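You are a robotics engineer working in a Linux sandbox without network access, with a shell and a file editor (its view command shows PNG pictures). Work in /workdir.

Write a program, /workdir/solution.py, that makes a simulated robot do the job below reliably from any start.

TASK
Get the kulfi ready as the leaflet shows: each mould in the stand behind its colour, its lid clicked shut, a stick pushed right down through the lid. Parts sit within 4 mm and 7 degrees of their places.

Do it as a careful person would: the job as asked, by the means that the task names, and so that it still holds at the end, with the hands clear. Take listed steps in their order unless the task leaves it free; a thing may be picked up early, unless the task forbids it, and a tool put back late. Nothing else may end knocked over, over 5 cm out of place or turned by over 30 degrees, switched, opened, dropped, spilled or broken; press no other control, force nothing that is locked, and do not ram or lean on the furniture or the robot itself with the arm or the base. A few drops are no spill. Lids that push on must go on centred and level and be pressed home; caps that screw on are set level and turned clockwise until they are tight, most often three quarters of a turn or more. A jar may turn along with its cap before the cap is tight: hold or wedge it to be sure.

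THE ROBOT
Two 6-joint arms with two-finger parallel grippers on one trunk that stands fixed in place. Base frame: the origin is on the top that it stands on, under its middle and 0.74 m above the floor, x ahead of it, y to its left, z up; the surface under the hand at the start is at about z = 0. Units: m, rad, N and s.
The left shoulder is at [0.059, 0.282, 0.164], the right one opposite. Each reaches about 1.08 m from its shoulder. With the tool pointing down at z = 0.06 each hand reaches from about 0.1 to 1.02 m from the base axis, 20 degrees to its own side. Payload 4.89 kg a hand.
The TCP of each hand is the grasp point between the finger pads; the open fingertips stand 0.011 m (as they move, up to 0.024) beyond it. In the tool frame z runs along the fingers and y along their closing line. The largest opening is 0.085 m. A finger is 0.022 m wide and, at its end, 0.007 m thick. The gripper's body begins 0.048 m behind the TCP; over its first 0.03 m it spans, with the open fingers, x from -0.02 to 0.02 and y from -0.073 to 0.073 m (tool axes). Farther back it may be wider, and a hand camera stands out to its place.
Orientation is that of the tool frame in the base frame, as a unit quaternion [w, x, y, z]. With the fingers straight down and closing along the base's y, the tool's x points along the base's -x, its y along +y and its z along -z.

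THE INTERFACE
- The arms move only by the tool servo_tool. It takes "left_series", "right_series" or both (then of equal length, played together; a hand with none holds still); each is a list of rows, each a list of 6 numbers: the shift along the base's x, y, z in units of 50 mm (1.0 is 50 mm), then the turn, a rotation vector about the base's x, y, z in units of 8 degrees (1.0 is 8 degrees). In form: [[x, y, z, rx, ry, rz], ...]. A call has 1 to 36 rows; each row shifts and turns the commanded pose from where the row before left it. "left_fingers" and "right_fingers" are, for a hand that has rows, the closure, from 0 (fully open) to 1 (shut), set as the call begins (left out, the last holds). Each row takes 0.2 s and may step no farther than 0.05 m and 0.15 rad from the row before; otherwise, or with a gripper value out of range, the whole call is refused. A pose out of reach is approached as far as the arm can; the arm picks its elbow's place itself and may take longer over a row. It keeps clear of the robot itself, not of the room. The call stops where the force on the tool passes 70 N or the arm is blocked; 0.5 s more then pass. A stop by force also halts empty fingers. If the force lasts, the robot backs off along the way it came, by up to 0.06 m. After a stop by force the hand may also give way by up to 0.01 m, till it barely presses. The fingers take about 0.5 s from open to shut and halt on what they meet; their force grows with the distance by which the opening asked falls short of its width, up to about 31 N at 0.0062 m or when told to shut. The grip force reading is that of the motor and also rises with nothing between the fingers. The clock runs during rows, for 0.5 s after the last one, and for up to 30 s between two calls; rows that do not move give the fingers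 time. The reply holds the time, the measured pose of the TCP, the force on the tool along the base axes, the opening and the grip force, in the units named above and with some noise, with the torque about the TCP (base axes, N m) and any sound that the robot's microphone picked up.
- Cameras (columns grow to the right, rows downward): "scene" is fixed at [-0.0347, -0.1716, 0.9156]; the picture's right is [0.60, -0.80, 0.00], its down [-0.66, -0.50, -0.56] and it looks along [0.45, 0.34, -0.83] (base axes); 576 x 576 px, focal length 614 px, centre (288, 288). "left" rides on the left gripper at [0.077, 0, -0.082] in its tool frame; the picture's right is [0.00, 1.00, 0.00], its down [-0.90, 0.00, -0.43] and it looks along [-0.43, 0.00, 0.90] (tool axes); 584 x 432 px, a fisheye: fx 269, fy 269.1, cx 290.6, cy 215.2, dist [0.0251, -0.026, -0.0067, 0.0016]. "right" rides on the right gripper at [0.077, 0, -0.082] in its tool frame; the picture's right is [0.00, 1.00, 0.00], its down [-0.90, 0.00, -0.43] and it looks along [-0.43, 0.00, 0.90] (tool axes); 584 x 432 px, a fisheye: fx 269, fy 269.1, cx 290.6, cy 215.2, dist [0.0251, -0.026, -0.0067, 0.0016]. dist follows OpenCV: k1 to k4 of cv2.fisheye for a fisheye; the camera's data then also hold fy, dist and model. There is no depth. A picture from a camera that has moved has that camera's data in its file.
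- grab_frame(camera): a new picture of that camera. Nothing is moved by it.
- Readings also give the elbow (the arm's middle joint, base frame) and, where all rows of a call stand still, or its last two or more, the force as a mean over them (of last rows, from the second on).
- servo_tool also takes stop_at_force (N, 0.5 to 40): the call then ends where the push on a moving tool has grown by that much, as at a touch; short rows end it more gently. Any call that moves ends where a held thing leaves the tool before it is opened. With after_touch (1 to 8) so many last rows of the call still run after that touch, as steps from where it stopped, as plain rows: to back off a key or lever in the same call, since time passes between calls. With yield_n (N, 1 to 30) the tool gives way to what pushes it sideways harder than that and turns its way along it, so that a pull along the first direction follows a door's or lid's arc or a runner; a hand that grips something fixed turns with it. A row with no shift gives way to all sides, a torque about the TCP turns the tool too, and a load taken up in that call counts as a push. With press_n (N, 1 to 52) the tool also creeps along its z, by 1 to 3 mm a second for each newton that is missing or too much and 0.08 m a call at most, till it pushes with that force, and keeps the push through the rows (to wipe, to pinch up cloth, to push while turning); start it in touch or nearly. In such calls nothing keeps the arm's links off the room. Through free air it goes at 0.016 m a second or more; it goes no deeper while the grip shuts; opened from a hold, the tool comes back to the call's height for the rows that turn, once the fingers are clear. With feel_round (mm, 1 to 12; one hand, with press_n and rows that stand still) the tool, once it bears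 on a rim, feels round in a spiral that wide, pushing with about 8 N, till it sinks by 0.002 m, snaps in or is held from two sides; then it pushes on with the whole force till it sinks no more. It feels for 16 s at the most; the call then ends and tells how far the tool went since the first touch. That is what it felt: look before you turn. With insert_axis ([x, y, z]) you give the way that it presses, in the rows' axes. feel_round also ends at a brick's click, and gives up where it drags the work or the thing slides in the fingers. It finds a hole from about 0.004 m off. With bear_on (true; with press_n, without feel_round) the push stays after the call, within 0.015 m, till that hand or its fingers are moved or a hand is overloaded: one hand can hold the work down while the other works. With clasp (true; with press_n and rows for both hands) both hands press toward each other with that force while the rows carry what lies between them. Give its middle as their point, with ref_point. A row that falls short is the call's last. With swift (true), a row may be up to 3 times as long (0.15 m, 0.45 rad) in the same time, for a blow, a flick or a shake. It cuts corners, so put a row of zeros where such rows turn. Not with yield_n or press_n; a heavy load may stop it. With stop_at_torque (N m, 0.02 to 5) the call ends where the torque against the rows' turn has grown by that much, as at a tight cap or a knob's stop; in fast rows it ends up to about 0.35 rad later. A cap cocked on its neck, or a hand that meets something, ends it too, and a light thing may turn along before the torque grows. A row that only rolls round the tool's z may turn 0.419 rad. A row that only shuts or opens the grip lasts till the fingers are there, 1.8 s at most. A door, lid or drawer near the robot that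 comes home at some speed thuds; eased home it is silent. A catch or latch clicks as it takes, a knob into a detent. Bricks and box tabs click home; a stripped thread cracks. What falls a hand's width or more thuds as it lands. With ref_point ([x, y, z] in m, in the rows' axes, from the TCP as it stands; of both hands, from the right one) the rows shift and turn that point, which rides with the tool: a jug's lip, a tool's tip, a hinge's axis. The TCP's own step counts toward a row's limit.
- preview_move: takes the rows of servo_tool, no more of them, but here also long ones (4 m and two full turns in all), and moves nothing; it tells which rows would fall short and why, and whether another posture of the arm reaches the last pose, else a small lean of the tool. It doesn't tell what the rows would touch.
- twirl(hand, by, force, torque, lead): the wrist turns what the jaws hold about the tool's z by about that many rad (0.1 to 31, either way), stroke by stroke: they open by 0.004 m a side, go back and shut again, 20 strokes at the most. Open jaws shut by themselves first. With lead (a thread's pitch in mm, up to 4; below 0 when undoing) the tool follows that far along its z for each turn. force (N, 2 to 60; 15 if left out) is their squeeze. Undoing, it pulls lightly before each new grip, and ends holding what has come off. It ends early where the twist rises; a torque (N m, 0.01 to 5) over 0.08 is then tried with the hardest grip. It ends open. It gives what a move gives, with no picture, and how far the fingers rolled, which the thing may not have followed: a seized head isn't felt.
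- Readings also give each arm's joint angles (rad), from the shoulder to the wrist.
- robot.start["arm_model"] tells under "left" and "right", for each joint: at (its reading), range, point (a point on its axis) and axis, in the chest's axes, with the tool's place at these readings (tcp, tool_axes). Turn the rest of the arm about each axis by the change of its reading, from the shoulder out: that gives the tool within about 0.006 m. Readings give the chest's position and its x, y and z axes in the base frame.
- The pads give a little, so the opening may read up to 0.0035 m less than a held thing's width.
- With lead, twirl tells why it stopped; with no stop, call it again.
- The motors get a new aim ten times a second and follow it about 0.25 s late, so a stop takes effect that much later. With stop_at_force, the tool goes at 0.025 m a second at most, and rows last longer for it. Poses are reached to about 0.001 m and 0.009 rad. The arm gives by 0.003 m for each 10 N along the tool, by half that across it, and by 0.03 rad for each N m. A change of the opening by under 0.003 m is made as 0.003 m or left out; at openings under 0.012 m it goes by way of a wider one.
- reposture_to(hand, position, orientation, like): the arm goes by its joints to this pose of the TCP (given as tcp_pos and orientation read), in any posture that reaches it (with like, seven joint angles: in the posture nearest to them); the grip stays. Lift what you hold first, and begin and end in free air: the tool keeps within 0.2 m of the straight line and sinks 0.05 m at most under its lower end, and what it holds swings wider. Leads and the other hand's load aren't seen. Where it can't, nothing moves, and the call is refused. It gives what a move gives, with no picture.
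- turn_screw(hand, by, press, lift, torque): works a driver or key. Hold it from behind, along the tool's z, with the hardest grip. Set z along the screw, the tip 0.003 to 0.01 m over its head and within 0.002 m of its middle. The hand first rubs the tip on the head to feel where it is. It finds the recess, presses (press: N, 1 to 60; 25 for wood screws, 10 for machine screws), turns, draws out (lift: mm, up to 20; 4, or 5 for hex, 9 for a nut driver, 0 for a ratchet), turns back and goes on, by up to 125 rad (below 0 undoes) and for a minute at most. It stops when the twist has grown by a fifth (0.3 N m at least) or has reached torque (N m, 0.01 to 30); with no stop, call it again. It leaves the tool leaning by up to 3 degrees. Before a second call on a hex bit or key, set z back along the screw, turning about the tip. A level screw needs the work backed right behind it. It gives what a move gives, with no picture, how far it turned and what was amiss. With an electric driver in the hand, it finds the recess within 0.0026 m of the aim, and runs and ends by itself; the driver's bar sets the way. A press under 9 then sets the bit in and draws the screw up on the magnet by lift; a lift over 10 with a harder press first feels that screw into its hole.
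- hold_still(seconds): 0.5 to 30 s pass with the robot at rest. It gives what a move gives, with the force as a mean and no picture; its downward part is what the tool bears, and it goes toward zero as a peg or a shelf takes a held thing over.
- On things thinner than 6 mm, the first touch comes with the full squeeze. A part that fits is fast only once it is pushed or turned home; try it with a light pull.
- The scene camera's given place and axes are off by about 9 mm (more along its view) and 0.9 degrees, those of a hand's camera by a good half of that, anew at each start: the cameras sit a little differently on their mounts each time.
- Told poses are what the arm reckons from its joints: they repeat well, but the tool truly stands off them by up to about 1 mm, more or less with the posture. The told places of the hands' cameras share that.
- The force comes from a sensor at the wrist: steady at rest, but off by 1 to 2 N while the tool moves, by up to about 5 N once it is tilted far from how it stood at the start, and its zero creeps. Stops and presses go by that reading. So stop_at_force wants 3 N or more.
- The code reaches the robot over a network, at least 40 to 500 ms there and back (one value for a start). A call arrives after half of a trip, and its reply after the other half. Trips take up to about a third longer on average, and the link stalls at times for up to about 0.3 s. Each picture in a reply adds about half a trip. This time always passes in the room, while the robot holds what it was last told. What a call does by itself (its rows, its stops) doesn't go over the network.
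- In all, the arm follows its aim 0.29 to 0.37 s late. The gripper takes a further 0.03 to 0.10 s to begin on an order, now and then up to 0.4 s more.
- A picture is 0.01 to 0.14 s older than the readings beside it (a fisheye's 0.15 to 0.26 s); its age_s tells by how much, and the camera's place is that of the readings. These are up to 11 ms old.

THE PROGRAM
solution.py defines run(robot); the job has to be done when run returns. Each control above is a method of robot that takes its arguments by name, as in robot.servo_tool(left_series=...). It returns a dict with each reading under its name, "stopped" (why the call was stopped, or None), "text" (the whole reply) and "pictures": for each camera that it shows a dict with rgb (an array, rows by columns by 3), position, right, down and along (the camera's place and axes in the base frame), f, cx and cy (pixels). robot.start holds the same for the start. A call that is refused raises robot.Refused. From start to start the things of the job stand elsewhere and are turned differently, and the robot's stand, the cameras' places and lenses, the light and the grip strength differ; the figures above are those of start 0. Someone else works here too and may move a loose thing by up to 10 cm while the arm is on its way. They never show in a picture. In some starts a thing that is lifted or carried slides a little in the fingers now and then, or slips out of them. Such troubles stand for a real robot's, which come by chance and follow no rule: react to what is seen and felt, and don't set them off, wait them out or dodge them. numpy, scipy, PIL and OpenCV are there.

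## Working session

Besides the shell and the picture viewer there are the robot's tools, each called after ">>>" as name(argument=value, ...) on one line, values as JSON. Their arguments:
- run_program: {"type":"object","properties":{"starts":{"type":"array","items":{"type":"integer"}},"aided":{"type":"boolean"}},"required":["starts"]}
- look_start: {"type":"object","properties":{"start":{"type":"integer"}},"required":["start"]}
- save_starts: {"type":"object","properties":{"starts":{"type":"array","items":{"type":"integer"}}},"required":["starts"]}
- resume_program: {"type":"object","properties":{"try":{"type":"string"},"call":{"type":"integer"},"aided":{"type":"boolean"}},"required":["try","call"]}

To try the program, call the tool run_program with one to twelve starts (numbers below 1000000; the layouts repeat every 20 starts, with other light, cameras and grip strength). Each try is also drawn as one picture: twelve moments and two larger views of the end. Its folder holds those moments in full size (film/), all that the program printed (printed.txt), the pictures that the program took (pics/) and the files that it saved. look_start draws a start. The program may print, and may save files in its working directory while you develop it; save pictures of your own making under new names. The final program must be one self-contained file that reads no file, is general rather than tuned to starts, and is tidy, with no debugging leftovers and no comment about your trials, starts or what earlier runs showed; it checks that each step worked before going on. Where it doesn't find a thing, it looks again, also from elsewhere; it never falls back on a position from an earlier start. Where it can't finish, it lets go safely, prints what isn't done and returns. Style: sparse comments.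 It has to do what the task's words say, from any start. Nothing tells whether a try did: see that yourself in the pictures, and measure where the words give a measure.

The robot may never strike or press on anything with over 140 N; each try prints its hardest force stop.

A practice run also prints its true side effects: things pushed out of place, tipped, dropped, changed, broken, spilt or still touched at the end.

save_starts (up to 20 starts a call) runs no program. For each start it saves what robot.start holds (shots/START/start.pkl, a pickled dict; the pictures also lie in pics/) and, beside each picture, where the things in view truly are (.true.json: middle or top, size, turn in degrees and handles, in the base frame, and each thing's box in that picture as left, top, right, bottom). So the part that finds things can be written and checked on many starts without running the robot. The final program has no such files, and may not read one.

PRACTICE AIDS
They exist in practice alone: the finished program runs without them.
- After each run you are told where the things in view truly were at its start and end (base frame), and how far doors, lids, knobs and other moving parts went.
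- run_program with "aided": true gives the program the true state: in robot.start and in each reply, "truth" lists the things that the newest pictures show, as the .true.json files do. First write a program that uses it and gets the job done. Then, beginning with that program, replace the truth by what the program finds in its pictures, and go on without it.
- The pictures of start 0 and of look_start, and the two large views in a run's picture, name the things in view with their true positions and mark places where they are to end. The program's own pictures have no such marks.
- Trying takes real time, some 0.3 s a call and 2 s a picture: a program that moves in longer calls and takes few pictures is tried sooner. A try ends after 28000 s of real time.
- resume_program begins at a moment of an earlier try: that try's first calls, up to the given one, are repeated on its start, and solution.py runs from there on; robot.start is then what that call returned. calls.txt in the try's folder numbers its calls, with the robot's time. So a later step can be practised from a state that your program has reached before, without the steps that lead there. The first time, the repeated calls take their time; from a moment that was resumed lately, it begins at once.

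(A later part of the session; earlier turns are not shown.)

```bash
cd /workdir; cat src/30_arm.py src/40_room.py
```

```text
# ---------------------------------------------------------------- the arm

def between(start, goals, step, angle):
    """Poses from the start through the goals, no farther apart than the step and the angle."""
    poses, last = [], start.coordinates()
    for goal in goals:
        change = goal.coordinates() - last
        turning = np.linalg.norm(change[3:6]) + abs(change[6])
        count = int(np.ceil(max(np.linalg.norm(change[:3]) / step, turning / angle, 1)))
        poses += [Pose.of(last + change * (k + 1) / count) for k in range(count)]
        last = last + change
    return poses


class Arm:
    """One arm: pose is where it was last told to be, measured is where it says that it is."""

    def __init__(self, robot, side):
        self.robot, self.side = robot, side
        self.read(robot.start)
        self.pose, self.gap = self.measured, OPEN
        self.snapped = False

    def read(self, reply):
        w, x, y, z = reply[f"{self.side}_orientation"]
        self.measured = Pose(np.array(reply[f"{self.side}_tcp_pos"], float), Rotation.from_quat([x, y, z, w]).as_matrix())
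        self.width = reply[f"{self.side}_grip_width"]
        self.force = np.array(reply[f"{self.side}_contact_force"], float)

    def rows(self, poses):
        rows = []
        for a, b in zip([self.pose, *poses], poses):
            turned = Rotation.from_matrix(b.rotation @ a.rotation.T).as_rotvec(degrees=True)
            rows.append(np.r_[(b.position - a.position) / 0.05, turned / 8].tolist())
        return rows

    def can_follow(self, goals, lead=()):
        """Whether the arm can run through the goals; it may fall short on the way that leads there."""
        skipped = len(between(self.pose, lead, 0.09, 0.4))
        rows = self.rows(between(self.pose, [*lead, *goals], 0.09, 0.4))
        try:
            reply = self.robot.preview_move(**{f"{self.side}_series": rows})
        except self.robot.Refused:
            return False
        short = reply.get(f"{self.side} hand would fall short")
        return short is None or max(map(int, re.findall(r"\d+", str(short).split("(")[0])), default=len(rows)) < skipped

    def play(self, poses, **options):
        """Runs through the poses; returns why the arm stopped early, or None."""
        for first in range(0, len(poses), 36):
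            batch = poses[first:first + 36]
            reply = self.robot.servo_tool(**{f"{self.side}_series": self.rows(batch),
                                             f"{self.side}_fingers": 1 - self.gap / OPEN}, **options)
            self.read(reply)
            self.snapped |= "snap" in str(reply.get("heard"))
            self.pose = self.measured if reply["stopped"] else batch[-1]
            if reply["stopped"]:
                return reply["stopped"]
        return None

    def move(self, goals, step=0.04):
        """Moves through free air, with a short rest at each goal."""
        poses, start = [], self.pose
        for goal in goals:
            poses += between(start, [goal], step, 0.13) + [goal]
            start = goal
        stopped = self.play(poses + [start])
        if stopped:
            raise Setback(stopped)
        miss = self.measured.position - self.pose.position
        slant = Rotation.from_matrix(self.measured.rotation @ self.pose.rotation.T).magnitude()
        self.pose = self.pose.moved(miss / 3) if np.linalg.norm(miss) < 0.0015 and slant < 0.012 else self.measured
        if np.linalg.norm(miss) > 0.008:
            raise Setback("the arm fell short")

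    def feel(self, goal, force, step=0.005):
        """Moves slowly to the goal; returns whether it met that force on the way."""
        start = self.pose
        stopped = self.play(between(start, [goal], step, 0.03) + [goal], stop_at_force=force)
        if stopped and "as much as was asked" not in stopped:
            raise Setback(stopped)
        if stopped:
            line = unit(goal.position - start.position)
            self.pose = goal.moved(line * (line @ (self.measured.position - goal.position)))
        return bool(stopped)

    def push(self, force):
        """Leans on what the tool touches with about that force, by the arm's own give; returns how low it got."""
        goal = self.pose.at_height(self.measured.position[2] - force / STIFFNESS)
        self.play(between(self.pose, [goal], 0.003, 0.1) + [goal])
        lowest = self.measured.position[2]
        self.play([goal.at_height(lowest)])
        return lowest

    def feel_round(self, radius, force):
        """Presses down and searches sideways until the held thing sinks in."""
        self.play([self.pose] * 3, press_n=force, feel_round=radius * 1000, insert_axis=[0, 0, -1])
        self.pose = self.measured

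    def fingers(self, gap):
        self.gap = gap
        self.play([self.pose] * 2)


# ---------------------------------------------------------------- what stands where, and ways past it

Grasp = namedtuple("Grasp", "part rotation depth width gap shift", defaults=[np.zeros(3)])
SHIFTS = np.array(list(product(0.003 * np.arange(-3, 4), (0, 0.0035, -0.0035), (0, -0.005))))
PALM = np.array([[-0.02, 0, -0.05], [0, 0, -0.05], [0.02, 0, -0.05], [0.03, 0, -0.07], [0.06, 0, -0.06]])


def hand_balls(gap):
    """Middles, in the tool frame, and radii of balls that cover the hand, its camera and the wrist."""
    points = np.array([p for low, high in finger_blocks(gap) for p in
                       product(*(np.linspace(a, b, int((b - a) / 0.014) + 2) for a, b in zip(low, high)))])
    balls = np.array([[*CAMERA, 0.024], [0.045, 0, -0.1, 0.025], [0, 0, -0.11, 0.044], [0, 0, -0.155, 0.046],
                      [0, 0, -0.2, 0.055], [0, 0, -WRIST_LENGTH, 0.075]])
    return np.r_[points, points * [1, -1, 1], balls[:, :3]], np.r_[np.zeros(2 * len(points)), balls[:, 3]]


def off_the_floor(pose, part, width, gap):
    """The pose, raised so far that the fingertips stay off the floor on which the part rests."""
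    across, closing, along = pose.rotation[2]
    lowest = pose.position[2] + along * fingertip(width) - 0.011 * abs(across) - gap / 2 * abs(closing)
    return pose.moved(UP * max(part.floor + GRIPS[part.kind].margin - lowest, 0))


def grasp_pose(grasp, part):
    """The hand's pose for a grasp, on the part as it was last seen."""
    rotation = turn(swing(grasp.part.axis, part.axis)) @ grasp.rotation
    position = part.top - part.axis * grasp.depth - rotation[:, 2] * (fingertip(grasp.width) - GRIPS[part.kind].from_tip)
    pose = off_the_floor(Pose(position, rotation), part, grasp.width, grasp.gap)
    return off_the_floor(pose.moved(rotation @ grasp.shift), part, grasp.width, grasp.gap) if grasp.shift.any() else pose


def hand_axes(closing, along, lean):
    along = turn(closing * np.radians(lean)) @ along
    return np.array([np.cross(closing, along), closing, along]).T


def hover_over(pose, height, share):
    """A pose above the given one, set off so that the camera comes nearer to looking straight down on it."""
    return pose.moved(UP * height - share * at_height(pose.rotation @ CAMERA, 0.0))


def slant(rotation):
    return float(np.degrees(np.arccos(np.clip(-rotation[2, 2], -1, 1))))


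def slant_cost(degrees):
    return 0.02 * degrees + 0.08 * max(degrees - 50, 0)


def awkwardness(pose):
    return slant_cost(slant(pose.rotation)) + 0.3 * abs(pose.coordinates()[6])


def grasps_across(part, relay, bearing):
    """Grasps with the cost of what follows: a part that can't be set upright is put down on the way (relay)."""
    kind, length = part.kind, SHAPES[part.kind].length
    level_line = unit(np.cross(UP if abs(part.axis[2]) < 0.95 else heading(bearing), part.axis))
    depths = [GRIPS[kind].depth] + [0.3 * length, 0.5 * length] * (relay and kind != "lid" and part.tilt > 45)
    for spin, lean in product(range(0, 360, 15), range(-180, 1 if kind == "stick" else 180, 15)):
        rotation = hand_axes(turn(part.axis * np.radians(spin)) @ level_line, -part.axis, lean)
        if slant(rotation) > MOST_SLANT or (abs(lean) > MOST_SLANT and not relay):
            continue
        onward = min(tilt / 30 + slant_cost(abs(abs(lean) - tilt)) for tilt in (0, 90, 180))
        for depth, play in product(depths, (0.02, 0.011)):
            width = 2 * np.interp(depth, [0.01, length], SHAPES[kind][:2])
            if abs(rotation[2, 1]) * (width + play) < 0.45 * width + 0.001:
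                cost = onward + 0.6 * (play < 0.02) + 2 * (kind == "lid" and lean != 0) + 3 * (depth != depths[0])
                yield cost, Grasp(part, rotation, depth, width, width + play)


def grasp_options(part, relay, bearing):
    """Grasps with their costs; on an upright part, some are in line with the bearing."""
    options = list(grasps_across(part, relay, bearing))
    if part.kind == "stick" and part.tilt > 45:
        options += grasps_across(part.flipped(), relay, bearing)
    if relay and part.kind in COLOURS and abs(part.axis[2]) < 0.4:
        down = unit(part.axis * part.axis[2] - UP)
        options += [(7, Grasp(part, hand_axes(sign * part.axis, down, lean), MOULD.length / 2, MOULD.length, OPEN))
                    for sign, lean in product((1, -1), range(-45, 46, 15))]
    for cost, grasp in options:
        pose = grasp_pose(grasp, grasp.part)
        if part.distance(pose.position + PALM @ pose.rotation.T).min() > 0.002:
            yield cost + awkwardness(pose), grasp


def cheapest(options, clearance, possible, most=300):
    """Of (cost, option) pairs, the possible one with the least cost, counting a want of clearance as cost."""
    waiting = []
    for cost, option in [*sorted(options, key=lambda pair: pair[0]), (np.inf, None)]:
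        waiting.sort(key=lambda pair: -pair[0])
        while waiting and waiting[-1][0] <= cost:
            best, most = waiting.pop()[1], most - 1
            if most < 0 or possible(best):
                return best if most >= 0 else None
        if option is not None and (room := clearance(option)) > 0.001:
            waiting.append((cost + 200 * max(0.008 - room, 0), option))
    return None


class Room:
    def __init__(self):
        self.stand = self.holder = self.board = self.leaflet = None
        self.loose, self.spots, self.misses, self.leaflet_back = [], [], [], 0.0
        self.stage = dict.fromkeys(SLOTS, EMPTY)

    def furnish(self, moulds, lids, sticks):
        """Places the lids' board, the sticks' holder and the leaflet by the parts, and notes free spots for later."""
        self.loose = moulds + lids + sticks
        middle = at_height(np.mean([lid.top for lid in lids], 0), 0.0)
        self.leaflet = (middle[0] + 0.168, self.stand.pose[1])
        if len(sticks) > 3:
            a, b = max(combinations([stick.top for stick in sticks], 2), key=lambda pair: apart(*pair))
            yaw = np.arctan2(a[0] - b[0], b[1] - a[1])
            back = heading(yaw) * np.sign(heading(yaw) @ (a - middle))
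            self.holder = Box(*((a + b) / 2 + 0.003 * back)[:2], yaw, (0.014, 0.108), HOLDER_Z)
            self.board = Box(*((a + b) / 2 - 0.086 * back)[:2], yaw, (0.12, 0.12), BOARD_Z)
        for group in (moulds, lids):
            spots = {tuple(np.round((a.top + b.top)[:2] / 2, 2)) for a, b in product(group, group)}
            self.spots += [at_height(spot, BOARD_Z) for spot in sorted(spots)]

    def finished(self, slot):
        """The parts of one place of the stand as they are to end, from below."""
        stick_z = SUNK_STICK_Z if self.stage[slot] != STICK_IN else SHUT_LID_Z + STICK.length
        return [Part(slot[0], self.stand.place(slot, SEATED_RIM_Z), shape=ABOVE_PLATE),
                Part("lid", self.stand.place(slot, SHUT_LID_Z)), Part("stick", self.stand.place(slot, stick_z))]

    def in_stand(self, besides=None):
        return [part for slot in SLOTS if slot != besides and self.stand
                for part in self.finished(slot)[:(0, 1, 2, 2, 3, 3)[self.stage[slot]]]]

    def wanted(self, slot):
        return (slot[0], "lid", "lid", "stick", "stick", None)[self.stage[slot]]

    def of_kind(self, kind):
        return [part for part in self.loose if part.kind == kind]

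    def missing(self, kind):
        return len(ROWS if kind in COLOURS else SLOTS) - sum(part.kind == kind for part in self.in_stand())

    def missed_near(self, position, rotation=None):
        """How many grasps have failed about there; with a rotation, only like ones count."""
        return sum(np.linalg.norm(miss.position - position) < 0.04 if rotation is None else
                   np.linalg.norm(miss.position - position) < 0.015 and abs(miss.rotation[:, 1] @ rotation[:, 1]) > 0.8
                   for miss in self.misses)

    def drop_surplus(self, held):
        """Forgets the least likely parts where more have been seen than there can be."""
        ranked = sorted(self.loose, key=lambda part: 0.08 * (self.missed_near(part.top) - part.is_level) - part.score)
        self.loose = [part for kind in SHAPES for part in [part for part in ranked if part.kind == kind]
                      [:max(self.missing(kind) - (held is not None and held.kind == kind), 0)]]

    def adopt(self, part):
        """Whether a part is one that is in its place of the stand already; the place's stage then follows."""
        slot = min(SLOTS, key=lambda slot: part.distance(self.stand.place(slot, SEATED_RIM_Z)))
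        if part.tilt > 10 or part.distance(self.stand.place(slot, SEATED_RIM_Z)) > 0.005:
            return False
        if part.kind == "stick" and self.stage[slot] >= LID_SHUT:
            self.stage[slot] = max(self.stage[slot], STICK_IN)
            return True
        if apart(part.top, self.stand.place(slot, 0)) > 0.004 or part.kind not in (slot[0], "lid"):
            return False
        self.stage[slot] = max(self.stage[slot], LID_ON if part.kind == "lid" else MOULD_IN)
        return True

    def can_rest(self, part):
        """Whether a part could be there, without floating and without being sunk into something."""
        if self.background_distance(part.middle[None], LEAFLET_DOUBT)[0] < 0:
            return False
        if part.is_level:
            return part.kind != "stick" or self.holder is None or self.holder.distance(part.foot) < 0.005
        if self.holder and abs(part.axis @ heading(self.holder.pose[2] + np.pi / 2)) > 0.98 and part.kind == "stick":
            if self.holder.distance(part.middle) < 0.015 and part.floor > HOLDER_Z - 0.01:
                return False
        on_stand = self.stand.distance(at_height(part.middle, PLATE_Z)) < 0.025
        nested = part.kind in COLOURS and part.tilt < 20
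        sunk = self.stand.distance(part.middle) < -0.006 and part.tilt > 45
        return -0.006 < part.floor < (0.1 if on_stand or nested else 0.04) and not sunk

    def make_way_for(self, part):
        """The leaflet is taken to stand as near as it might; a part that lies there shows it to be farther back."""
        x, _, z = part.surface().T
        near = self.background_distance(part.surface(), 0.0).min() < 0.01
        self.leaflet_back = np.clip((x - LEAFLET_SLOPE * z).max() + 0.012 - self.leaflet[0], 0, LEAFLET_DOUBT) * near

    def background_distance(self, points, back):
        """The distance from the wall and from the leaflet, which leans back from its foot."""
        x, y, z = points.T
        if self.leaflet is None:
            return np.minimum(WALL_X - x, y - WALL_Y)
        foot, middle = self.leaflet[0] + back, self.leaflet[1]
        leaflet = np.max([0.87 * (foot + LEAFLET_SLOPE * z - x), z - LEAFLET_TOP, np.abs(y - middle) - LEAFLET_HALF], 0)
        return np.min([leaflet, WALL_X - x, y - WALL_Y], 0)

    def shoulder_room(self, poses):
        """The least distance of the parts from the housing at the foot of the upper arm, which swings low."""
        points = np.concatenate([ARM_BASE + SHOULDER @ turn(UP * pose.arm_plane()).T for pose in poses])
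        return min([0.03] + [part.distance(points).min() for part in (*self.loose, *self.in_stand())])

    def clearance(self, poses, gap, held=None, ignore=None, slot=None):
        """The least distance of the hand, and of what it holds, from everything known."""
        points, radii = hand_balls(gap)
        if held:
            points = np.r_[points, held.surface()]
            radii = np.pad(radii, (0, len(points) - len(radii)))
        points = np.concatenate([pose.position + points @ pose.rotation.T for pose in poses])
        radii = np.tile(radii, len(poses))
        floor = points[:, 2] - radii + np.where(radii > 0, -BOARD_Z, 0.008)
        least = min((self.background_distance(points, self.leaflet_back) - radii).min(), floor.min(), 0.03)
        low = points[:, 2] - radii < 0.2
        if low.any():
            points, radii = points[low], radii[low]
            for thing in (self.stand, self.holder, *self.in_stand(slot), *self.loose):
                if thing and thing is not ignore:
                    least = min(least, (thing.distance(points) - radii).min())
            if self.board and (depth := (self.board.distance(points) - radii).min()) < -0.002:
                least = min(least, depth)
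        return least

    def room_at(self, pose, gap, **besides):
        return min(self.clearance([pose], gap, **besides), self.shoulder_room([pose]))
```

```bash
cd /workdir; sed -n 1,330p src/50_job.py
```

```text
# ---------------------------------------------------------------- moving and looking

OVERVIEWS = np.array([(0.29, 0.13, 0.36), (0.33, 0.33, 0.36), (0.33, -0.08, 0.36)])
CALIBRATION_TOUR = [(0.02, 0, 0.27, 0), (0, -0.02, 0.16, -90), (0, 0.02, 0.16, 80), (0, 0, 0.11, 0),
                    (0.1, 0.05, 0.2, 25), (0.1, -0.05, 0.2, -25)]
SEARCH_CENTRES = np.array([(0.32, y, 0) for y in (-0.28, -0.05, 0.2, 0.45, 0.7)]
                          + [(0.14, 0.05, 0), (0.14, 0.72, 0), (0.52, 0.55, 0), (0.52, -0.22, 0)])
PARKED = (0.40, -0.27, 0.62)
WAY_OUT = 0.04 * AHEAD + 0.05 * UP
SAG = 0.015


def ways(start, goal):
    """Ways up, across and down, the plain and low ones first; the last kind slants away from the robot's body."""
    lifts = (0, 0.015, 0.03, 0.05, 0.075, 0.1, 0.14, 0.2, -0.04, -0.08, -0.12, -0.16, -0.2)
    for slanted, lift, bulge in product((False, True), lifts, (None, 0, 0.06)):
        height = max(start.position[2], goal.position[2]) + lift - slanted * WAY_OUT[2]
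        ends = [pose.at_height(max(pose.position[2], height)) for pose in (start, goal)]
        inner = [end.moved(WAY_OUT) for end in ends] if slanted else ends
        middle = Pose.of((inner[0].coordinates() + inner[1].coordinates()) / 2)
        outward = (inner[0].radius + inner[1].radius) / 2 - middle.radius + (bulge or 0)
        middle = middle.moved(outward * unit(at_height(middle.position - ARM_BASE, 0.0)))
        yield [ends[0], inner[0], *[middle] * (bulge is not None), inner[1], ends[1]], slanted


class Scout:
    """Gets the hand about and keeps the picture of the room up to date."""

    def __init__(self, robot):
        self.robot, self.arm, self.room = robot, Arm(robot, "left"), Room()
        self.mount, self.gain = np.zeros(6), np.ones(3)
        self.held = None

    def look(self):
        picture = self.robot.grab_frame(camera="left")["pictures"]["left"]
        return View(picture, self.mount, self.gain, self.arm.measured, self.arm.width)

    def reachable(self, *goals):
        high = goals[0].at_height(max(goals[0].position[2], 0.26))
        return self.arm.can_follow(goals[1:], [self.arm.pose.moved(WAY_OUT), high.moved(WAY_OUT), goals[0]])

    def plan_way(self, goal, margin=0.012):
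        start, room, refusals = self.arm.pose, self.room, 0
        gap = max(self.arm.gap, self.arm.width)
        if room.clearance([goal], gap, self.held) < 0:
            return None
        tight = min(room.shoulder_room([start, goal]), 0.006) - 0.003
        for way, slanted in ways(start, goal):
            across = between(way[0], [way[0], *way], 0.015, 0.15)
            if min(pose.radius for pose in across) < min(start.radius, goal.radius, 0.28) - 0.01:
                continue
            sagged = [pose.moved(-UP * SAG) for pose in across] if self.held and margin > 0.01 else []
            clearance = room.clearance(across + sagged, gap, self.held)
            if clearance > min(margin, 0.004 if slanted else 1) and room.shoulder_room(across) > tight:
                way = [pose for last, pose in pairwise([start, *way, goal])
                       if np.abs(pose.coordinates() - last.coordinates()).max() > 1e-4] or [goal]
                if self.arm.can_follow(way):
                    return way
                refusals += 1
                if refusals == 3 and not self.reachable(goal):
                    break
        return None

    def travel(self, goal, **options):
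        way = self.plan_way(goal, **options)
        if way is None:
            raise Setback("no clear way")
        self.arm.move(way)

    def look_from(self, pose):
        self.travel(pose)
        return self.look()

    def look_down_at(self, pose, height, share=0.45):
        """A picture from over a pose, higher up and less set off where the hand needs the room."""
        hovers = [hover_over(pose, height + lift, part * share) for lift in (0, 0.025, 0.05, 0.1) for part in (1, 0.5)]
        clear = (hover for hover in hovers if self.room.room_at(hover, self.arm.gap) > 0.005)
        return self.look_from(next(clear, pose.moved(UP * height)))

    def views_round(self, centre, height):
        """Three pictures of a place, from as near above it as the arm can get, with the held part left out."""
        views = []
        for yaw in sorted((-90, 0, 90), key=lambda yaw: -yaw * self.arm.pose.coordinates()[6]):
            for share, z in ((0, height), (0, height + 0.05), (0.2, height + 0.03), (0.35, 0.25), (0.6, 0.3), (1, 0.36)):
                pose = pointing_down(at_height(centre + share * (OVERVIEWS[0] - centre), z), yaw)
                if self.room.room_at(pose, self.arm.gap, held=self.held) > 0.013 and (way := self.plan_way(pose)):
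                    self.arm.move(way)
                    views.append(self.look().without([self.held.carried(self.arm.measured)] if self.held else []))
                    break
        if len(views) < 2:
            raise Setback("no way to look round")
        return views

    def prepare(self):
        other = Arm(self.robot, "right")
        other.move([other.pose.at_height(0.42), pointing_down(PARKED)])
        self.arm.move([self.arm.pose.at_height(0.38), pointing_down(at_height(OVERVIEWS[0], 0.38))])
        for place in OVERVIEWS:
            overview = self.look_from(pointing_down(place))
            self.gain = white_balance(overview.picture["rgb"])
            overview.develop(self.gain)
            if views := self.calibrate(find_level_lids(overview)):
                break
        else:
            raise Setback("the lids can't be seen")
        overview.aim(self.mount)
        for place in (*OVERVIEWS[::-1], None):
            stand, moulds = fit_stand(overview, find_stand(overview)), find_standing_moulds(overview)
            if stand.score > 0.45:
                break
            if place is None:
                raise Setback("the stand can't be seen")
            overview = self.look_from(pointing_down(place))
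        lids = find_level_lids(views[0])
        sticks = find_standing_sticks([views[0], *views[-2:]], square(np.mean([lid.top for lid in lids], 0), 0.2))
        self.room.stand = stand
        self.room.furnish(moulds, lids, strongest(sticks, 0.02, len(SLOTS)))

    def calibrate(self, lids):
        """Looks at the lids from all round to learn how the camera sits; returns the views if they agree."""
        if len(lids) < 4:
            return None
        centre = at_height(np.median([lid.top for lid in lids], 0), 0.0)
        views = [self.look_from(pointing_down(centre + place[:3], place[3])) for place in CALIBRATION_TOUR]
        lids = find_level_lids(views[0])
        if len(lids) < 3:
            return None
        self.mount, support = calibrate(views, lids)
        return views if min(support) >= 2 else None

    def survey(self, centre, radius=0.2, height=0.2, kinds=SHAPES):
        """Finds anew what stands and lies round a place."""
        room = self.room
        views = self.views_round(centre, height)
        over_stand = radius > 0.1 and apart(centre, room.stand.middle) < 0.14
        if over_stand:
            self.find_stand_again(views)
        for kind in kinds:
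            count = room.missing(kind) - (self.held is not None and self.held.kind == kind)
            if count <= 0:
                continue
            old = [part for part in room.of_kind(kind) if np.abs(part.middle - centre)[:2].max() < radius]
            expected = old + [Part(kind, room.stand.place(slot, SEATED_RIM_Z), shape=ABOVE_PLATE)
                              for slot in SLOTS if kind in COLOURS and room.stage[slot] == EMPTY]
            masked = [view.without([part for part in room.in_stand() if part.kind in (kind, "lid")]) for view in views]
            if kind == "lid" and apart(centre, room.stand.middle) < radius:
                expected += lids_on_edge(masked, room.stand)
            found = find_parts(masked, square(centre, radius), kind, expected, room.can_rest)
            kept = [part for part in room.loose if (part not in old or not in_sight(masked, part))
                    and all(new.distance(part.middle) > (0.015 if part.kind == kind else 0) for new in found)]
            room.loose = [part for part in found if not room.adopt(part)] + kept
        room.drop_surplus(self.held)
        if over_stand:
            self.check_slots(views)
        return views

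    def find_stand_again(self, views):
        room = self.room
        filled = [slot for slot in SLOTS if room.stage[slot] > EMPTY]
        fits = [fit_stand(view.without(room.in_stand()), room.stand, filled) for view in views]
        if max(stand.score for stand in fits) < 0.45:
            fits += [fit_stand(view, find_stand(view, room.stand.colours), filled) for view in views]
        best = max(fits, key=lambda stand: stand.score)
        if best.score > 0.4:
            room.stand = best

    def check_slots(self, views):
        """Sets a place of the stand back where the part that went in last is plainly missing."""
        room = self.room
        for slot in SLOTS:
            while room.stage[slot] in (MOULD_IN, LID_SHUT, DONE):
                index = (MOULD_IN, LID_SHUT, DONE).index(room.stage[slot])
                part = room.finished(slot)[index]
                hidden = not in_sight(views, part) or any(other.distance(part.top) < 0.03 for other in room.loose)
                if hidden or fit(views, part, level(0.001)).score > 0.5 * part.sure:
                    break
                room.stage[slot] = (EMPTY, MOULD_IN, LID_SHUT)[index]

    def search(self, kind):
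        """Looks all over the table till a part of that kind turns up that hasn't been tried in vain."""
        room, missing = self.room, self.room.missing(kind)
        for centre in sorted(SEARCH_CENTRES, key=lambda centre: apart(centre, self.arm.pose.position)):
            self.survey(centre)
            if room.missing(kind) < missing or any(not room.missed_near(part.top) for part in room.of_kind(kind)):
                return


# ---------------------------------------------------------------- picking up and putting down

class Picker(Scout):
    def __init__(self, robot):
        super().__init__(robot)
        self.well_held = False

    def plan_grasp(self, part, relay=True, most=300):
        def room_for(grasp):
            return self.room.room_at(grasp_pose(grasp, grasp.part), grasp.gap, ignore=part)

        def possible(grasp):
            pose = grasp_pose(grasp, grasp.part)
            way_down = [pose.moved(UP * z) for z in (0.01, 0.02, 0.03, 0.04)]
            return self.room.clearance(way_down, grasp.gap, ignore=part) > 0 and self.reachable(
                hover_over(pose, 0.05, 0.45), pose.moved(UP * 0.05), pose, pose.moved(UP * 0.06), pose.moved(UP * 0.06 + WAY_OUT))

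        options = [(cost + 1.5 * self.room.missed_near(*grasp_pose(grasp, grasp.part)), grasp)
                   for cost, grasp in grasp_options(part, relay, self.room.stand.pose[2])]
        off_centre = ((cost + 150 * np.abs(shift).sum(), grasp._replace(shift=shift))
                      for cost, grasp in options if most > 10 and room_for(grasp) > -0.009 for shift in SHIFTS)
        return cheapest(options, room_for, possible, most) or cheapest(off_centre, room_for, possible, most)

    def fetch(self, kind):
        """Picks up the handiest part of that kind."""
        parts = sorted(self.room.of_kind(kind), key=lambda part: (
            self.room.missed_near(part.top), part.tilt > 1, apart(part.top, self.room.stand.middle)))
        for part in parts:
            self.room.make_way_for(part)
            if grasp := self.plan_grasp(part):
                break
        else:
            self.survey(parts[0].middle)
            raise Setback(f"no {kind} can be gripped")
        views = []
        if not part.is_level or part.tilt > 90:
            views, old = self.survey(part.middle, 0.09, part.floor + 0.11, [kind]), part
            near = [part for part in self.room.of_kind(kind) if apart(part.middle, old.middle) < 0.03]
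            part = min(near, key=lambda part: apart(part.middle, old.middle), default=None)
            grasp = part and self.plan_grasp(part)
            if not grasp:
                self.room.misses.append(Pose(old.top, DOWN))
                raise Setback(f"the {kind} doesn't lie as it seemed to")
        self.room.loose[self.room.loose.index(part)] = grasp.part
        self.pick(grasp, views)

    def refit(self, views, part, spread, fresh):
        """The part as the pictures show it; one of the last so many has to show it clearly."""
        seen = fit(views, part, level(spread)) if part.is_level else fit_freely(views, part, 0.001)
        self.room.loose.remove(part)
        if max(seen_in([view], seen) for view in views[-fresh:]) < 0.8 * part.sure:
            raise Setback(f"the {part.kind} isn't where it was")
        self.room.loose.append(seen)
        return seen

    def pick(self, grasp, views):
        arm, part, kind = self.arm, grasp.part, grasp.part.kind
        pose = grasp_pose(grasp, part)
        clear = max(part.surface()[:, 2].max() + 0.04 - pose.position[2], 0.03)
        hovers = [(pose, clear)]
        if kind == "stick" and part.is_level:
            hovers = [(pose.twisted(angle), clear - 0.008, 0.0) for angle in (np.copysign(1.0, -pose.coordinates()[6]), 0)]
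        arm.gap = grasp.gap
        self.room.misses.append(pose)
        views = views + [self.look_down_at(*hover) for hover in hovers]
        part = self.refit(views, part, 0.003, len(hovers))
        pose = grasp_pose(grasp, part)
        self.travel(pose.moved(UP * (clear - 0.008)), margin=0.003)
        touched = self.lower_fingers(pose, part)
        part = self.refit([*views, self.look()], part, 0.001, 2 * len(hovers) - 1)
        pose = grasp_pose(grasp, part)
        if not touched and np.linalg.norm(pose.position - arm.measured.position) > 0.0012:
            self.lower_fingers(pose, part)
        arm.fingers(0.0)
        if abs(arm.width - grasp.width) > 0.002 + 0.08 * grasp.width:
            raise Setback(f"the fingers didn't shut on the {kind}")
        self.room.loose.remove(part)
        self.room.misses.pop()
        held = part.relative(arm.measured)
        axis = held.axis if abs(held.axis[1]) > 0.7 else unit(held.axis * [1, 0, 1])
        self.held = Part(kind, (held.top - held.axis * grasp.depth) * [1, 0, 1] + axis * grasp.depth, axis)
        self.well_held = grasp.depth == GRIPS[kind].depth and (kind != "lid" or part.tilt < 0.1)
        self.lift_off()

    def lift_off(self):
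        """Lifts the held part; a lid goes a little aside first where it would catch under a rim."""
        arm, kind = self.arm, self.held.kind
        steps = [np.zeros(3), *0.005 * heading(np.arange(8 * (kind == "lid")) * np.pi / 4)]
        step = max(steps, key=lambda step: min(0.002, self.room.clearance(
            [arm.pose.moved(step + UP * z) for z in (0.01, 0.025, 0.04)], arm.width, self.held)))
        heights = (0.002,) * bool(step.any()) + (0.04 if kind == "stick" else 0.02,)
        arm.move([arm.pose.moved(step + UP * z) for z in heights], 0.012)

    def lower_fingers(self, pose, part):
        """Brings the open fingers round a part; returns whether they came down on what it lies on."""
        thin = part.kind == "stick" and abs(part.axis[2]) < 0.3
        if not self.arm.feel(pose.moved(-UP * 0.005 * thin), 5):
            return False
        if self.arm.measured.position[2] - pose.position[2] > 0.003 + 0.3 * part.shape.top_radius:
            raise Setback("something is in the fingers' way")
        self.arm.move([self.arm.pose.at_height(self.arm.measured.position[2] + 0.0007)])
        return True

    def check_grip(self):
        if self.arm.width < min(self.held.shape.foot_radius, 0.01) - 0.0005:
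            raise Setback(f"the {self.held.kind} has slipped out")

    def release(self, height):
        self.arm.fingers(min(self.arm.width + 0.014, OPEN))
        self.held = None
        self.arm.move([self.arm.pose.moved(UP * height)], 0.02)

    def rests(self):
        """The held part at rest on a board, as upright as can be, each with a cost and the hand's pose."""
        held, axis = self.held, DOWN @ self.held.axis
        for tilt, side in product(REST_TILTS[held.kind], (0, np.pi)):
            rotation = turn(swing(axis, tipped(tilt, np.arctan2(axis[1], axis[0]) + side))) @ DOWN
            if slant(rotation) > MOST_SLANT + 5 or (side and tilt % 180 == 0):
                continue
            for spot, yaw in product(self.room.spots, np.radians(range(0, 360, 30))):
                turned = turn(UP * yaw) @ rotation
                part = resting(held.kind, spot, turned @ held.axis)
                pose = off_the_floor(Pose(part.top - turned @ held.top, turned), part, self.arm.width, OPEN)
                crowd = min([0.08] + [thing.distance(part.middle) for thing in (self.room.holder, *self.room.loose) if thing])
                rank = REST_TILTS[held.kind].index(tilt)
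                yield 10 * rank + awkwardness(pose) + 3 * apart(spot, self.arm.pose.position) - 30 * crowd, (part, pose)

    def put_down(self):
        """Sets the held part down where it can be gripped better."""
        def possible(rest):
            part, pose = rest
            return (self.reachable(pose.moved(UP * 0.06 + WAY_OUT), pose.moved(UP * 0.06), pose)
                    and self.plan_grasp(part, part.tilt > 100, 8))

        gap = min(self.arm.width + 0.014, OPEN)
        rest = cheapest(self.rests(), lambda r: self.room.room_at(r[1], gap, held=self.held), possible, 80)
        if rest is None:
            raise Setback(f"there's nowhere to put the {self.held.kind} down")
        part, pose = rest
        self.travel(pose.moved(UP * 0.035), margin=0.005)
        self.check_grip()
```

```bash
cd /workdir; sed -n 330,620p src/50_job.py; cat src/90_dev.py
```

```text
        self.check_grip()
        self.arm.feel(pose.moved(-UP * 0.006), 4, 0.002)
        self.room.loose.append(part)
        self.release(0.06)


# ---------------------------------------------------------------- the job

STICK_RISE = 0.02
GOALS = {**dict.fromkeys(COLOURS, (SEATED_RIM_Z, 0.06, 0.0)), "lid": (SHUT_LID_Z, 0.035, 0.7),
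         "stick": (SUNK_STICK_Z + STICK_RISE, SHUT_LID_Z + STICK.length + 0.035 - SUNK_STICK_Z - STICK_RISE, 0.0)}
PATIENCE = 12
LEFT_UNDONE = ("no mould", "no lid", "its lid isn't shut", "no stick", "its stick isn't right down")


class Job(Picker):
    def __init__(self, robot):
        super().__init__(robot)
        self.slot, self.failures, self.patience = None, Counter(), dict.fromkeys(SHAPES, PATIENCE)

    def holding(self, top, rotation):
        """The hand's pose that puts the top of the held part there, upright, with the least turn from that rotation."""
        rotation = turn(swing(rotation @ self.held.axis, UP)) @ rotation
        return Pose(top - rotation @ self.held.top, rotation)

    def plan_placing(self, slot):
        """The poses for a look at the place and for letting the held part go there; None if there are none."""
        z, height, share = GOALS[self.held.kind]
        top, gap = self.room.stand.place(slot, z), self.arm.width + 0.014
        upright = self.holding(top, DOWN).rotation
        if slant(upright) > MOST_SLANT + 8:
            return None
        poses = [self.holding(top, turn(UP * np.radians(yaw)) @ upright) for yaw in range(0, 360, 15)]
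        pose = cheapest([(awkwardness(p), p) for p in poses],
                        lambda p: min(self.room.room_at(p, gap, slot=slot),
                                      self.room.clearance([hover_over(p, height, share)], gap, self.held) - 0.008),
                        lambda p: self.reachable(hover_over(p, height, share), p.moved(UP * height), p))
        return pose and (hover_over(pose, height, share), pose)

    def lid_has_slid(self, view):
        """Whether the held lid's outline shows plainly elsewhere than where it was gripped."""
        x, y, z = view.pose.rotation.T
        lid = self.held.carried(view.pose)
        lid.kind = "outline"
        seen = fit([view], lid, [x * 0.002, z * 0.002], [y * 0.07, x * 0.04], 0.006)
        shift = np.abs(view.project(seen.surface()) - view.project(lid.surface())).mean()
        return shift > 1.8 and seen.score > 1.25 * seen_in([view], lid)

    def seat_mould(self, slot, view, pose):
        room = self.room
        filled = [s for s in SLOTS if room.stage[s] > EMPTY]
        stand = fit_stand(view.without([self.held.carried(view.pose), *room.in_stand()]), room.stand, filled)
        if stand.score > 0.35:
            room.stand = stand
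        elif not self.failures[slot]:
            raise Setback("the stand isn't where it was")
        pose = self.holding(room.stand.place(slot, SEATED_RIM_Z), pose.rotation)
        self.travel(pose.at_height(view.pose.position[2]), margin=0.003)
        self.arm.feel(pose.moved(-UP * 0.008), 5)
        self.check_grip()
        if self.held.carried(self.arm.measured).top[2] > SEATED_RIM_Z + 0.028:
            self.well_held = False
            raise Setback("the mould doesn't go into the stand")
        room.stage[slot] = MOULD_IN
        self.release(0.045)
        view = self.look_down_at(pose, 0.055 if slant(pose.rotation) < 35 else 0.1)
        seen = fit([view], room.finished(slot)[0], level(0.002))
        if seen.score < 0.35 or apart(seen.top, room.stand.place(slot, 0)) > 0.004:
            room.stage[slot] = EMPTY
            raise Setback("the mould doesn't stand in its place")

    def set_lid(self, slot, view, pose):
        room, arm = self.room, self.arm
        if self.lid_has_slid(view):
            self.well_held = False
            return
        view = view.without([self.held.carried(view.pose)])
        mould = fit([view], room.finished(slot)[0], level(0.002))
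        if mould.score < 0.35:
            raise Setback("the mould isn't where it was")
        pose = self.holding(at_height(rim_middle(view, mould.top), SHUT_LID_Z), pose.rotation)
        self.travel(pose.moved(UP * 0.015), margin=0.001)
        arm.snapped = False
        if touched := arm.feel(pose.moved(UP * 0.005), 3, 0.0012):
            arm.feel_round(0.004, 12)
        else:
            touched = arm.feel(pose.moved(-UP * 0.006), 6)
        self.check_grip()
        if not arm.snapped and (not touched or self.held.carried(arm.measured).top[2] > SHUT_LID_Z + 0.005):
            self.well_held = False
            raise Setback("the lid doesn't go over the rim")
        if not arm.snapped:
            arm.push(26)
        room.stage[slot] = LID_ON
        self.release(0.035)
        if arm.snapped:
            room.stage[slot] = LID_SHUT

    def point_at(self, slot, z, height):
        """Brings the shut fingertips that high over a place; returns the pose in which they would be at z."""
        top = self.room.stand.place(slot, z)
        rotations = [turn(UP * np.radians(yaw)) @ DOWN for yaw in range(0, 360, 15)]
        poses = [Pose(top - rotation[:, 2] * fingertip(0.0), rotation) for rotation in rotations]
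        pose = cheapest([(awkwardness(p), p) for p in poses], lambda p: self.room.room_at(p, 0.0, slot=slot),
                        lambda p: self.reachable(p.moved(UP * height), p))
        if pose is None:
            raise Setback("no way to press")
        self.arm.gap = 0.0
        self.travel(pose.moved(UP * height), margin=0.003)
        return pose

    def press_lid(self, slot):
        arm, pose = self.arm, self.point_at(slot, SHUT_LID_Z, 0.02)
        arm.snapped, lowest = False, np.inf
        if arm.feel(pose.moved(-UP * 0.006), 5) and arm.measured.position[2] < pose.position[2] + 0.012:
            for force in (32, 44, 56):
                if not arm.snapped:
                    lowest = arm.push(force)
        shut = arm.snapped or lowest < pose.position[2] + 0.0015
        self.room.stage[slot] = LID_SHUT if shut else MOULD_IN
        if not shut:
            raise Setback("the lid doesn't click shut")
        arm.move([pose.moved(UP * 0.02)])

    def sight_foot(self, view, z):
        """Where the held stick's foot shows, given its height."""
        ray = stick_end(view, self.held.carried(view.pose))
        if ray is None:
            raise Setback("the stick's foot can't be seen")
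        return view.meet(ray, z)

    def correct_stick(self, foot, pose):
        """Takes it that the stick has turned about the pads and slid along itself till its foot is there."""
        pads = UP * (fingertip(0.005) - GRIPS["stick"].from_tip)
        pinch = self.held.top - self.held.axis * ((self.held.top - pads) @ self.held.axis)
        axis = unit(pose.position + pose.rotation @ pinch - foot)
        self.held = Part("stick", foot + axis * STICK.length, axis).relative(pose)

    def probe(self, point, reach):
        """Lowers the stick's foot on to a point of a lid; returns where it shows and how much too low it got."""
        arm = self.arm
        pose = self.holding(point + UP * STICK.length, arm.pose.rotation)
        arm.move([arm.pose.at_height(max(arm.pose.position[2], pose.position[2] + 0.01)), pose.moved(UP * reach)], 0.01)
        touched = arm.feel(pose.moved(-UP * reach), 4, 0.002)
        self.check_grip()
        return self.sight_foot(self.look(), SHUT_LID_Z), pose.position[2] - arm.measured.position[2], touched

    def set_stick(self, slot, view, pose):
        room, arm = self.room, self.arm
        stick = self.held.carried(view.pose)
        lid = fit([view.without([stick])], room.finished(slot)[1], level(0.002))
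        hole = lid_hole(view, lid.top)
        if lid.score < 0.4 or hole is None:
            raise Setback("the lid isn't where it was")
        self.correct_stick(self.sight_foot(view, stick.foot[2]), view.pose)
        # a touch beside the hole tells just how far the stick stands out of the fingers
        for side in (0.01, -0.01, 0.013):
            foot, _, touched = self.probe(hole + side * view.pose.rotation[:, 1], 0.018)
            if touched:
                self.correct_stick(foot, arm.measured)
                if 0.006 < apart(foot, hole) < 0.022:
                    break
        else:
            raise Setback("the stick doesn't meet the lid")
        for miss in (0, 0, 0.002, -0.002, 0.0035, -0.0035):
            foot, sunk, _ = self.probe(hole + miss * unit(at_height(view.eye - hole, 0.0)), 0.008)
            if sunk > 0.002 and apart(foot, hole) < 0.007:
                break
            if sunk < 0.002:
                self.correct_stick(foot, arm.measured)
        else:
            raise Setback("the stick doesn't find the hole")
        above_lid = GOALS["stick"][0] - STICK.length - SHUT_LID_Z
        arm.feel(arm.pose.moved(UP * (above_lid + sunk)), 30)
        room.stage[slot] = STICK_IN
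        self.release(0.08)

    def press_stick(self, slot):
        arm, pose = self.arm, self.point_at(slot, SUNK_STICK_Z, 0.068)
        arm.feel(pose.moved(-UP * 0.012), 25 + 7 * min(self.failures[slot], 2))
        if arm.measured.position[2] < pose.position[2] - 0.008:
            self.room.stage[slot] = LID_SHUT
            raise Setback("there is no stick to press")
        if arm.measured.position[2] > pose.position[2] + 0.003:
            raise Setback("the stick isn't right down")
        self.room.stage[slot] = DONE
        arm.move([pose.moved(UP * 0.02)])

    def next_slots(self):
        """The places to work on, best first: all moulds come before the lids, and these before the sticks."""
        room = self.room
        slots = [slot for slot in SLOTS if room.stage[slot] < DONE and self.patience[room.wanted(slot)] > 0]
        step = min(((room.stage[slot] + 1) // 2 for slot in slots), default=0)
        return sorted((slot for slot in slots if (room.stage[slot] + 1) // 2 == step), key=lambda slot: (
            self.held is not None and room.wanted(slot) != self.held.kind,
            -self.patience[room.wanted(slot)], self.failures[slot], -room.stage[slot],
            room.stand.colours.index(slot[0]) != 1))

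    def advance(self, slots):
        """Takes the next step at one of the places; returns whether that brought the job on."""
        room, slot = self.room, slots[0]
        kind, before = room.wanted(slot), sum(room.stage.values())
        self.slot = slot
        if not self.held and room.stage[slot] in (LID_ON, STICK_IN):
            (self.press_lid if kind == "lid" else self.press_stick)(slot)
            return True
        if not self.held:
            if not room.of_kind(kind) or self.patience[kind] == PATIENCE // 2:
                self.search(kind)
            if not room.of_kind(kind):
                self.patience[kind] -= PATIENCE // 2
                return sum(room.stage.values()) > before
            self.fetch(kind)
        for self.slot in slots:
            if (self.well_held and room.wanted(self.slot) == self.held.kind and room.stage[self.slot] not in (LID_ON, STICK_IN)
                    and (poses := self.plan_placing(self.slot))):
                view = self.look_from(poses[0])
                self.check_grip()
                {"lid": self.set_lid, "stick": self.set_stick}.get(kind, self.seat_mould)(self.slot, view, poses[1])
                break
        else:
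            self.put_down()
        return sum(room.stage.values()) > before

    def back_off(self):
        """Frees the hand after a setback and finds out whether it still holds its part."""
        arm = self.arm
        if self.held:
            arm.fingers(0.0)
            if arm.width < min(self.held.shape.foot_radius, 0.01) - 0.0005:
                self.held = None
        if not self.held:
            arm.fingers(min(arm.width + 0.014, OPEN))
        if arm.pose.position[2] < 0.2:
            arm.play(between(arm.pose, [arm.pose.moved(UP * 0.05)], 0.015, 0.1))
        arm.pose = arm.measured

    def work(self):
        self.prepare()
        checked, trouble = False, False
        for _ in range(20 * len(SLOTS)):
            slots = self.next_slots()
            if checked and not slots:
                break
            kind = self.room.wanted(slots[0]) if slots else "stick"
            try:
                if trouble:
                    trouble = False
                    self.back_off()
                    self.survey(self.arm.pose.position)
                elif not slots:
                    self.survey(self.room.stand.middle, height=0.24, kinds=())
                    checked = True
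                elif self.advance(slots):
                    self.patience[kind], self.failures[self.slot], checked = PATIENCE, 0, False
                else:
                    self.patience[kind] -= 1
            except Setback as why:
                print("setback:", why)
                self.patience[kind] -= 1
                self.failures[self.slot] += 1
                trouble = True

    def leave(self):
        """Puts down what the hand still holds and takes the hand clear."""
        for step in (self.back_off, self.put_down, lambda: self.travel(pointing_down(OVERVIEWS[0]))):
            try:
                if self.held or step != self.put_down:
                    step()
            except Setback as why:
                print("setback:", why)


def run(robot):
    job = Job(robot)
    try:
        job.work()
    except Setback as why:
        print("can't go on:", why)
    job.leave()
    undone = [f"{colour} place {row + 1}: {LEFT_UNDONE[stage]}" for (colour, row), stage in job.room.stage.items() if stage < DONE]
    print("not done: " + "; ".join(undone) if undone else "all six are ready")


# DEV LOGGING
import pickle as _pk, time as _t, functools as _ft, traceback as _tb
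_LOG = open('log.txt', 'w', buffering=1); _shots = []; _state = {'truth': None, 'n': 0, 'clock': 0, 'limit': 1300}
def _f(v):
    if isinstance(v, Part): return '%s[%s %s s%.2f]' % (v.kind, _f(v.top), 'L' if v.is_level and v.tilt < 1 else 't%.0f/%.0f' % (v.tilt, np.degrees(np.arctan2(v.axis[1], v.axis[0]))), v.score)
    if isinstance(v, Stand): return 'Stand[%.1f %.1f %.1f s%.2f]' % (v.pose[0]*1e3, v.pose[1]*1e3, np.degrees(v.pose[2]), v.score)
    if isinstance(v, Pose): c = v.coordinates(); return 'P[%s lean%.0f,%.0f tw%.0f]' % (_f(v.position), *np.degrees(c[3:5]), np.degrees(c[6]))
    if isinstance(v, View): return 'V%d' % getattr(v, 'n', -1)
    if isinstance(v, Grasp): return 'G[%s lean%.0f d%.0f gap%.0f]' % (_f(grasp_pose(v, v.part)), np.degrees(np.arccos(-v.part.axis @ v.rotation[:, 2]*0.99999)), v.depth*1e3, v.gap*1e3)
    if isinstance(v, np.ndarray): return '(' + ' '.join('%.1f' % (x * 1e3) for x in v.ravel()[:9]) + ')'
    if isinstance(v, (list, tuple)): return '[' + ', '.join(_f(x) for x in v) + ']'
    if isinstance(v, float): return '%.4g' % v
    return str(v)
def _log(*a): print(*a, file=_LOG)
_depth = [0]
def _trace(owner, name, args=True, enter=False):
    fn = owner[name] if isinstance(owner, dict) else getattr(owner, name)
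    @_ft.wraps(fn)
    def w(*a, **k):
        shown = a if isinstance(owner, dict) else a[1:]
        if enter: _log('>>', name, _f(shown), 'call', _state['n'])
        quiet = _depth[0] > 0
        if not enter: _depth[0] += 1
        t0 = _t.process_time()
        try: r = fn(*a, **k)
        except Setback as e:
            if enter: _log('!!', name, e)
            raise
        finally:
            if not enter: _depth[0] -= 1
        dt = _t.process_time() - t0
        if not quiet and (not enter or r is not None): _log('   ', name, _f(shown[:args]) if args else '', '->', _f(r), '%.1fs' % dt if dt > 0.7 else '')
        return r
    if isinstance(owner, dict): owner[name] = w
    else: setattr(owner, name, w)
for _n in [n for n in ('fit', 'fit_stand', 'fit_freely', 'lid_hole', 'stick_end', 'find_stand', 'find_level_lids', 'find_parts', 'find_standing_moulds', 'find_standing_sticks', 'find_lying', 'find_loose', 'calibrate', 'rim_middle') if n in globals()]: _trace(globals(), _n, 0 if _n == 'find_parts' else 2)
for _n in ('prepare', 'survey', 'search', 'check_slots', 'fetch', 'pick', 'put_down', 'seat_mould', 'set_lid', 'press_lid', 'set_stick', 'press_stick', 'back_off', 'leave'): _trace(Job, _n, 0, True)
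for _n in ('plan_grasp', 'plan_placing', 'lid_has_slid'): _trace(Job, _n, 1)
_trace(Job, 'probe', 0, True)
class _Spy:
    def __init__(s, r): s._r = r; s.start = r.start; s.Refused = r.Refused
    def __getattr__(s, n):
        def call(**k):
            d = getattr(s._r, n)(**k); _state['n'] += 1
            if n == 'servo_tool' and 'left_series' in k:
                _log('      #%d t%.0f rows%d %s -> %s w%.1f g%.0f F%s %s %s' % (_state['n'], d['clock'], len(k['left_series']), {a: b for a, b in k.items() if not a.startswith('left_')} or '', _f(np.array(d['left_tcp_pos'])), d['left_grip_width'] * 1e3, d['left_grip_force'], d['left_contact_force'], (d['stopped'] or '')[:70], d.get('heard') or ''))
            if n == 'preview_move' and 'left hand would fall short' in d: _log('      preview', len(k['left_series']), str(d['left hand would fall short'])[:150])
            if n == 'servo_tool' and 'short' in d['text']: _log('      text', d['text'][:300].replace('\n', ' '))
            if n == 'grab_frame': _state['truth'] = d.get('truth')
            _state['clock'] = d.get('clock', _state['clock'])
            return d
        return call
_look0 = Job.look
def _look(self):
    v = _look0(self); v.n = len(_shots)
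    pic = dict(v.picture); pic['png'] = cv2.imencode('.png', pic.pop('rgb'))[1].tobytes()
    _shots.append(dict(pic=pic, tcp=v.pose.position, R=v.pose.rotation, w=v.gap, mount=self.mount, gain=self.gain, truth=_state['truth'], call=_state['n'],
                       held=self.held and (self.held.kind, self.held.top, self.held.axis), stand=self.room.stand and self.room.stand.pose, stage=dict(self.room.stage)))
    near = sorted(_state['truth'] or [], key=lambda t: np.linalg.norm(np.array(t['centre']) - v.pose.position))[:2]
    _log('    LOOK V%d' % v.n, _f(v.pose), 'held', _f(self.held), ' | '.join('%s %s t%s z%s' % (t['name'], t['centre'], t.get('tilt'), t.get('foot_top_z')) for t in near))
    return v
Job.look = _look
import os as _os
_states = {}
def _plain(o):
    if isinstance(o, Part): return ('Part', o.kind, o.top, o.axis, o.score, tuple(o.shape))
    if isinstance(o, Stand): return ('Stand', o.pose, o.colours, o.score)
    if isinstance(o, Box): return ('Box', *o.pose, o.half, o.height)
    if isinstance(o, Pose): return ('Pose', *o)
    if isinstance(o, list): return [_plain(x) for x in o]
    if isinstance(o, dict): return {k: _plain(x) for k, x in o.items()}
    return o
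def _rich(o):
    if isinstance(o, tuple) and o and isinstance(o[0], str) and o[0] == 'Part': return Part(*o[1:5], Shape(*o[5]))
    if isinstance(o, tuple) and o and isinstance(o[0], str) and o[0] in ('Part', 'Stand', 'Box', 'Pose'): return globals()[o[0]](*o[1:])
    if isinstance(o, list): return [_rich(x) for x in o]
    if isinstance(o, dict): return {k: _rich(x) for k, x in o.items()}
    return o
def _keep(name):
    fn = getattr(Job, name)
    def w(self, *a, **k):
        _states[_state['n']] = dict(mount=self.mount, gain=self.gain, held=_plain(self.held), gap=self.arm.gap, well=self.well_held, room=_plain(vars(self.room)))
        return fn(self, *a, **k)
    setattr(Job, name, w)
for _n in ('advance', 'survey'): _keep(_n)
_adv0 = Job.advance
def _adv(self, slots):
    _log('== ADVANCE call', _state['n'], slots[0], ''.join(str(x) for x in self.room.stage.values()), 'held', _f(self.held), list(self.patience.values()))
    try: return _adv0(self, slots)
    except Setback as e: _log('!!!', e); raise
Job.advance = _adv
_prepare0 = Job.prepare
def _prepare(self):
    if self.robot.start['clock'] < 1: return _prepare0(self)
    run, call = open('/workdir/dev/resume.txt').read().split()
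    st = _pk.load(open('/workdir/runs/%s/states.pkl' % run, 'rb'))[int(call)]
    self.mount, self.gain, self.held, self.arm.gap = st['mount'], st['gain'], _rich(st['held']), st['gap']
    vars(self.room).update(_rich(st['room'])); self.well_held = st['well']
Job.prepare = _prepare
_next0 = Job.next_slots
def _next(self):
    if _state['clock'] - self.robot.start['clock'] > _state['limit']: raise Setback('DEV LIMIT')
    return _next0(self)
Job.next_slots = _next
if _os.path.exists('/workdir/dev/extra.py'): exec(open('/workdir/dev/extra.py').read())
_run0 = run
def run(robot):
    try: _run0(_Spy(robot))
    except BaseException: _log(_tb.format_exc()); raise
    finally: _pk.dump(_states, open('states.pkl', 'wb')); _pk.dump(_shots, open('shots.pkl', 'wb')); _log('cpu', _t.process_time())
```

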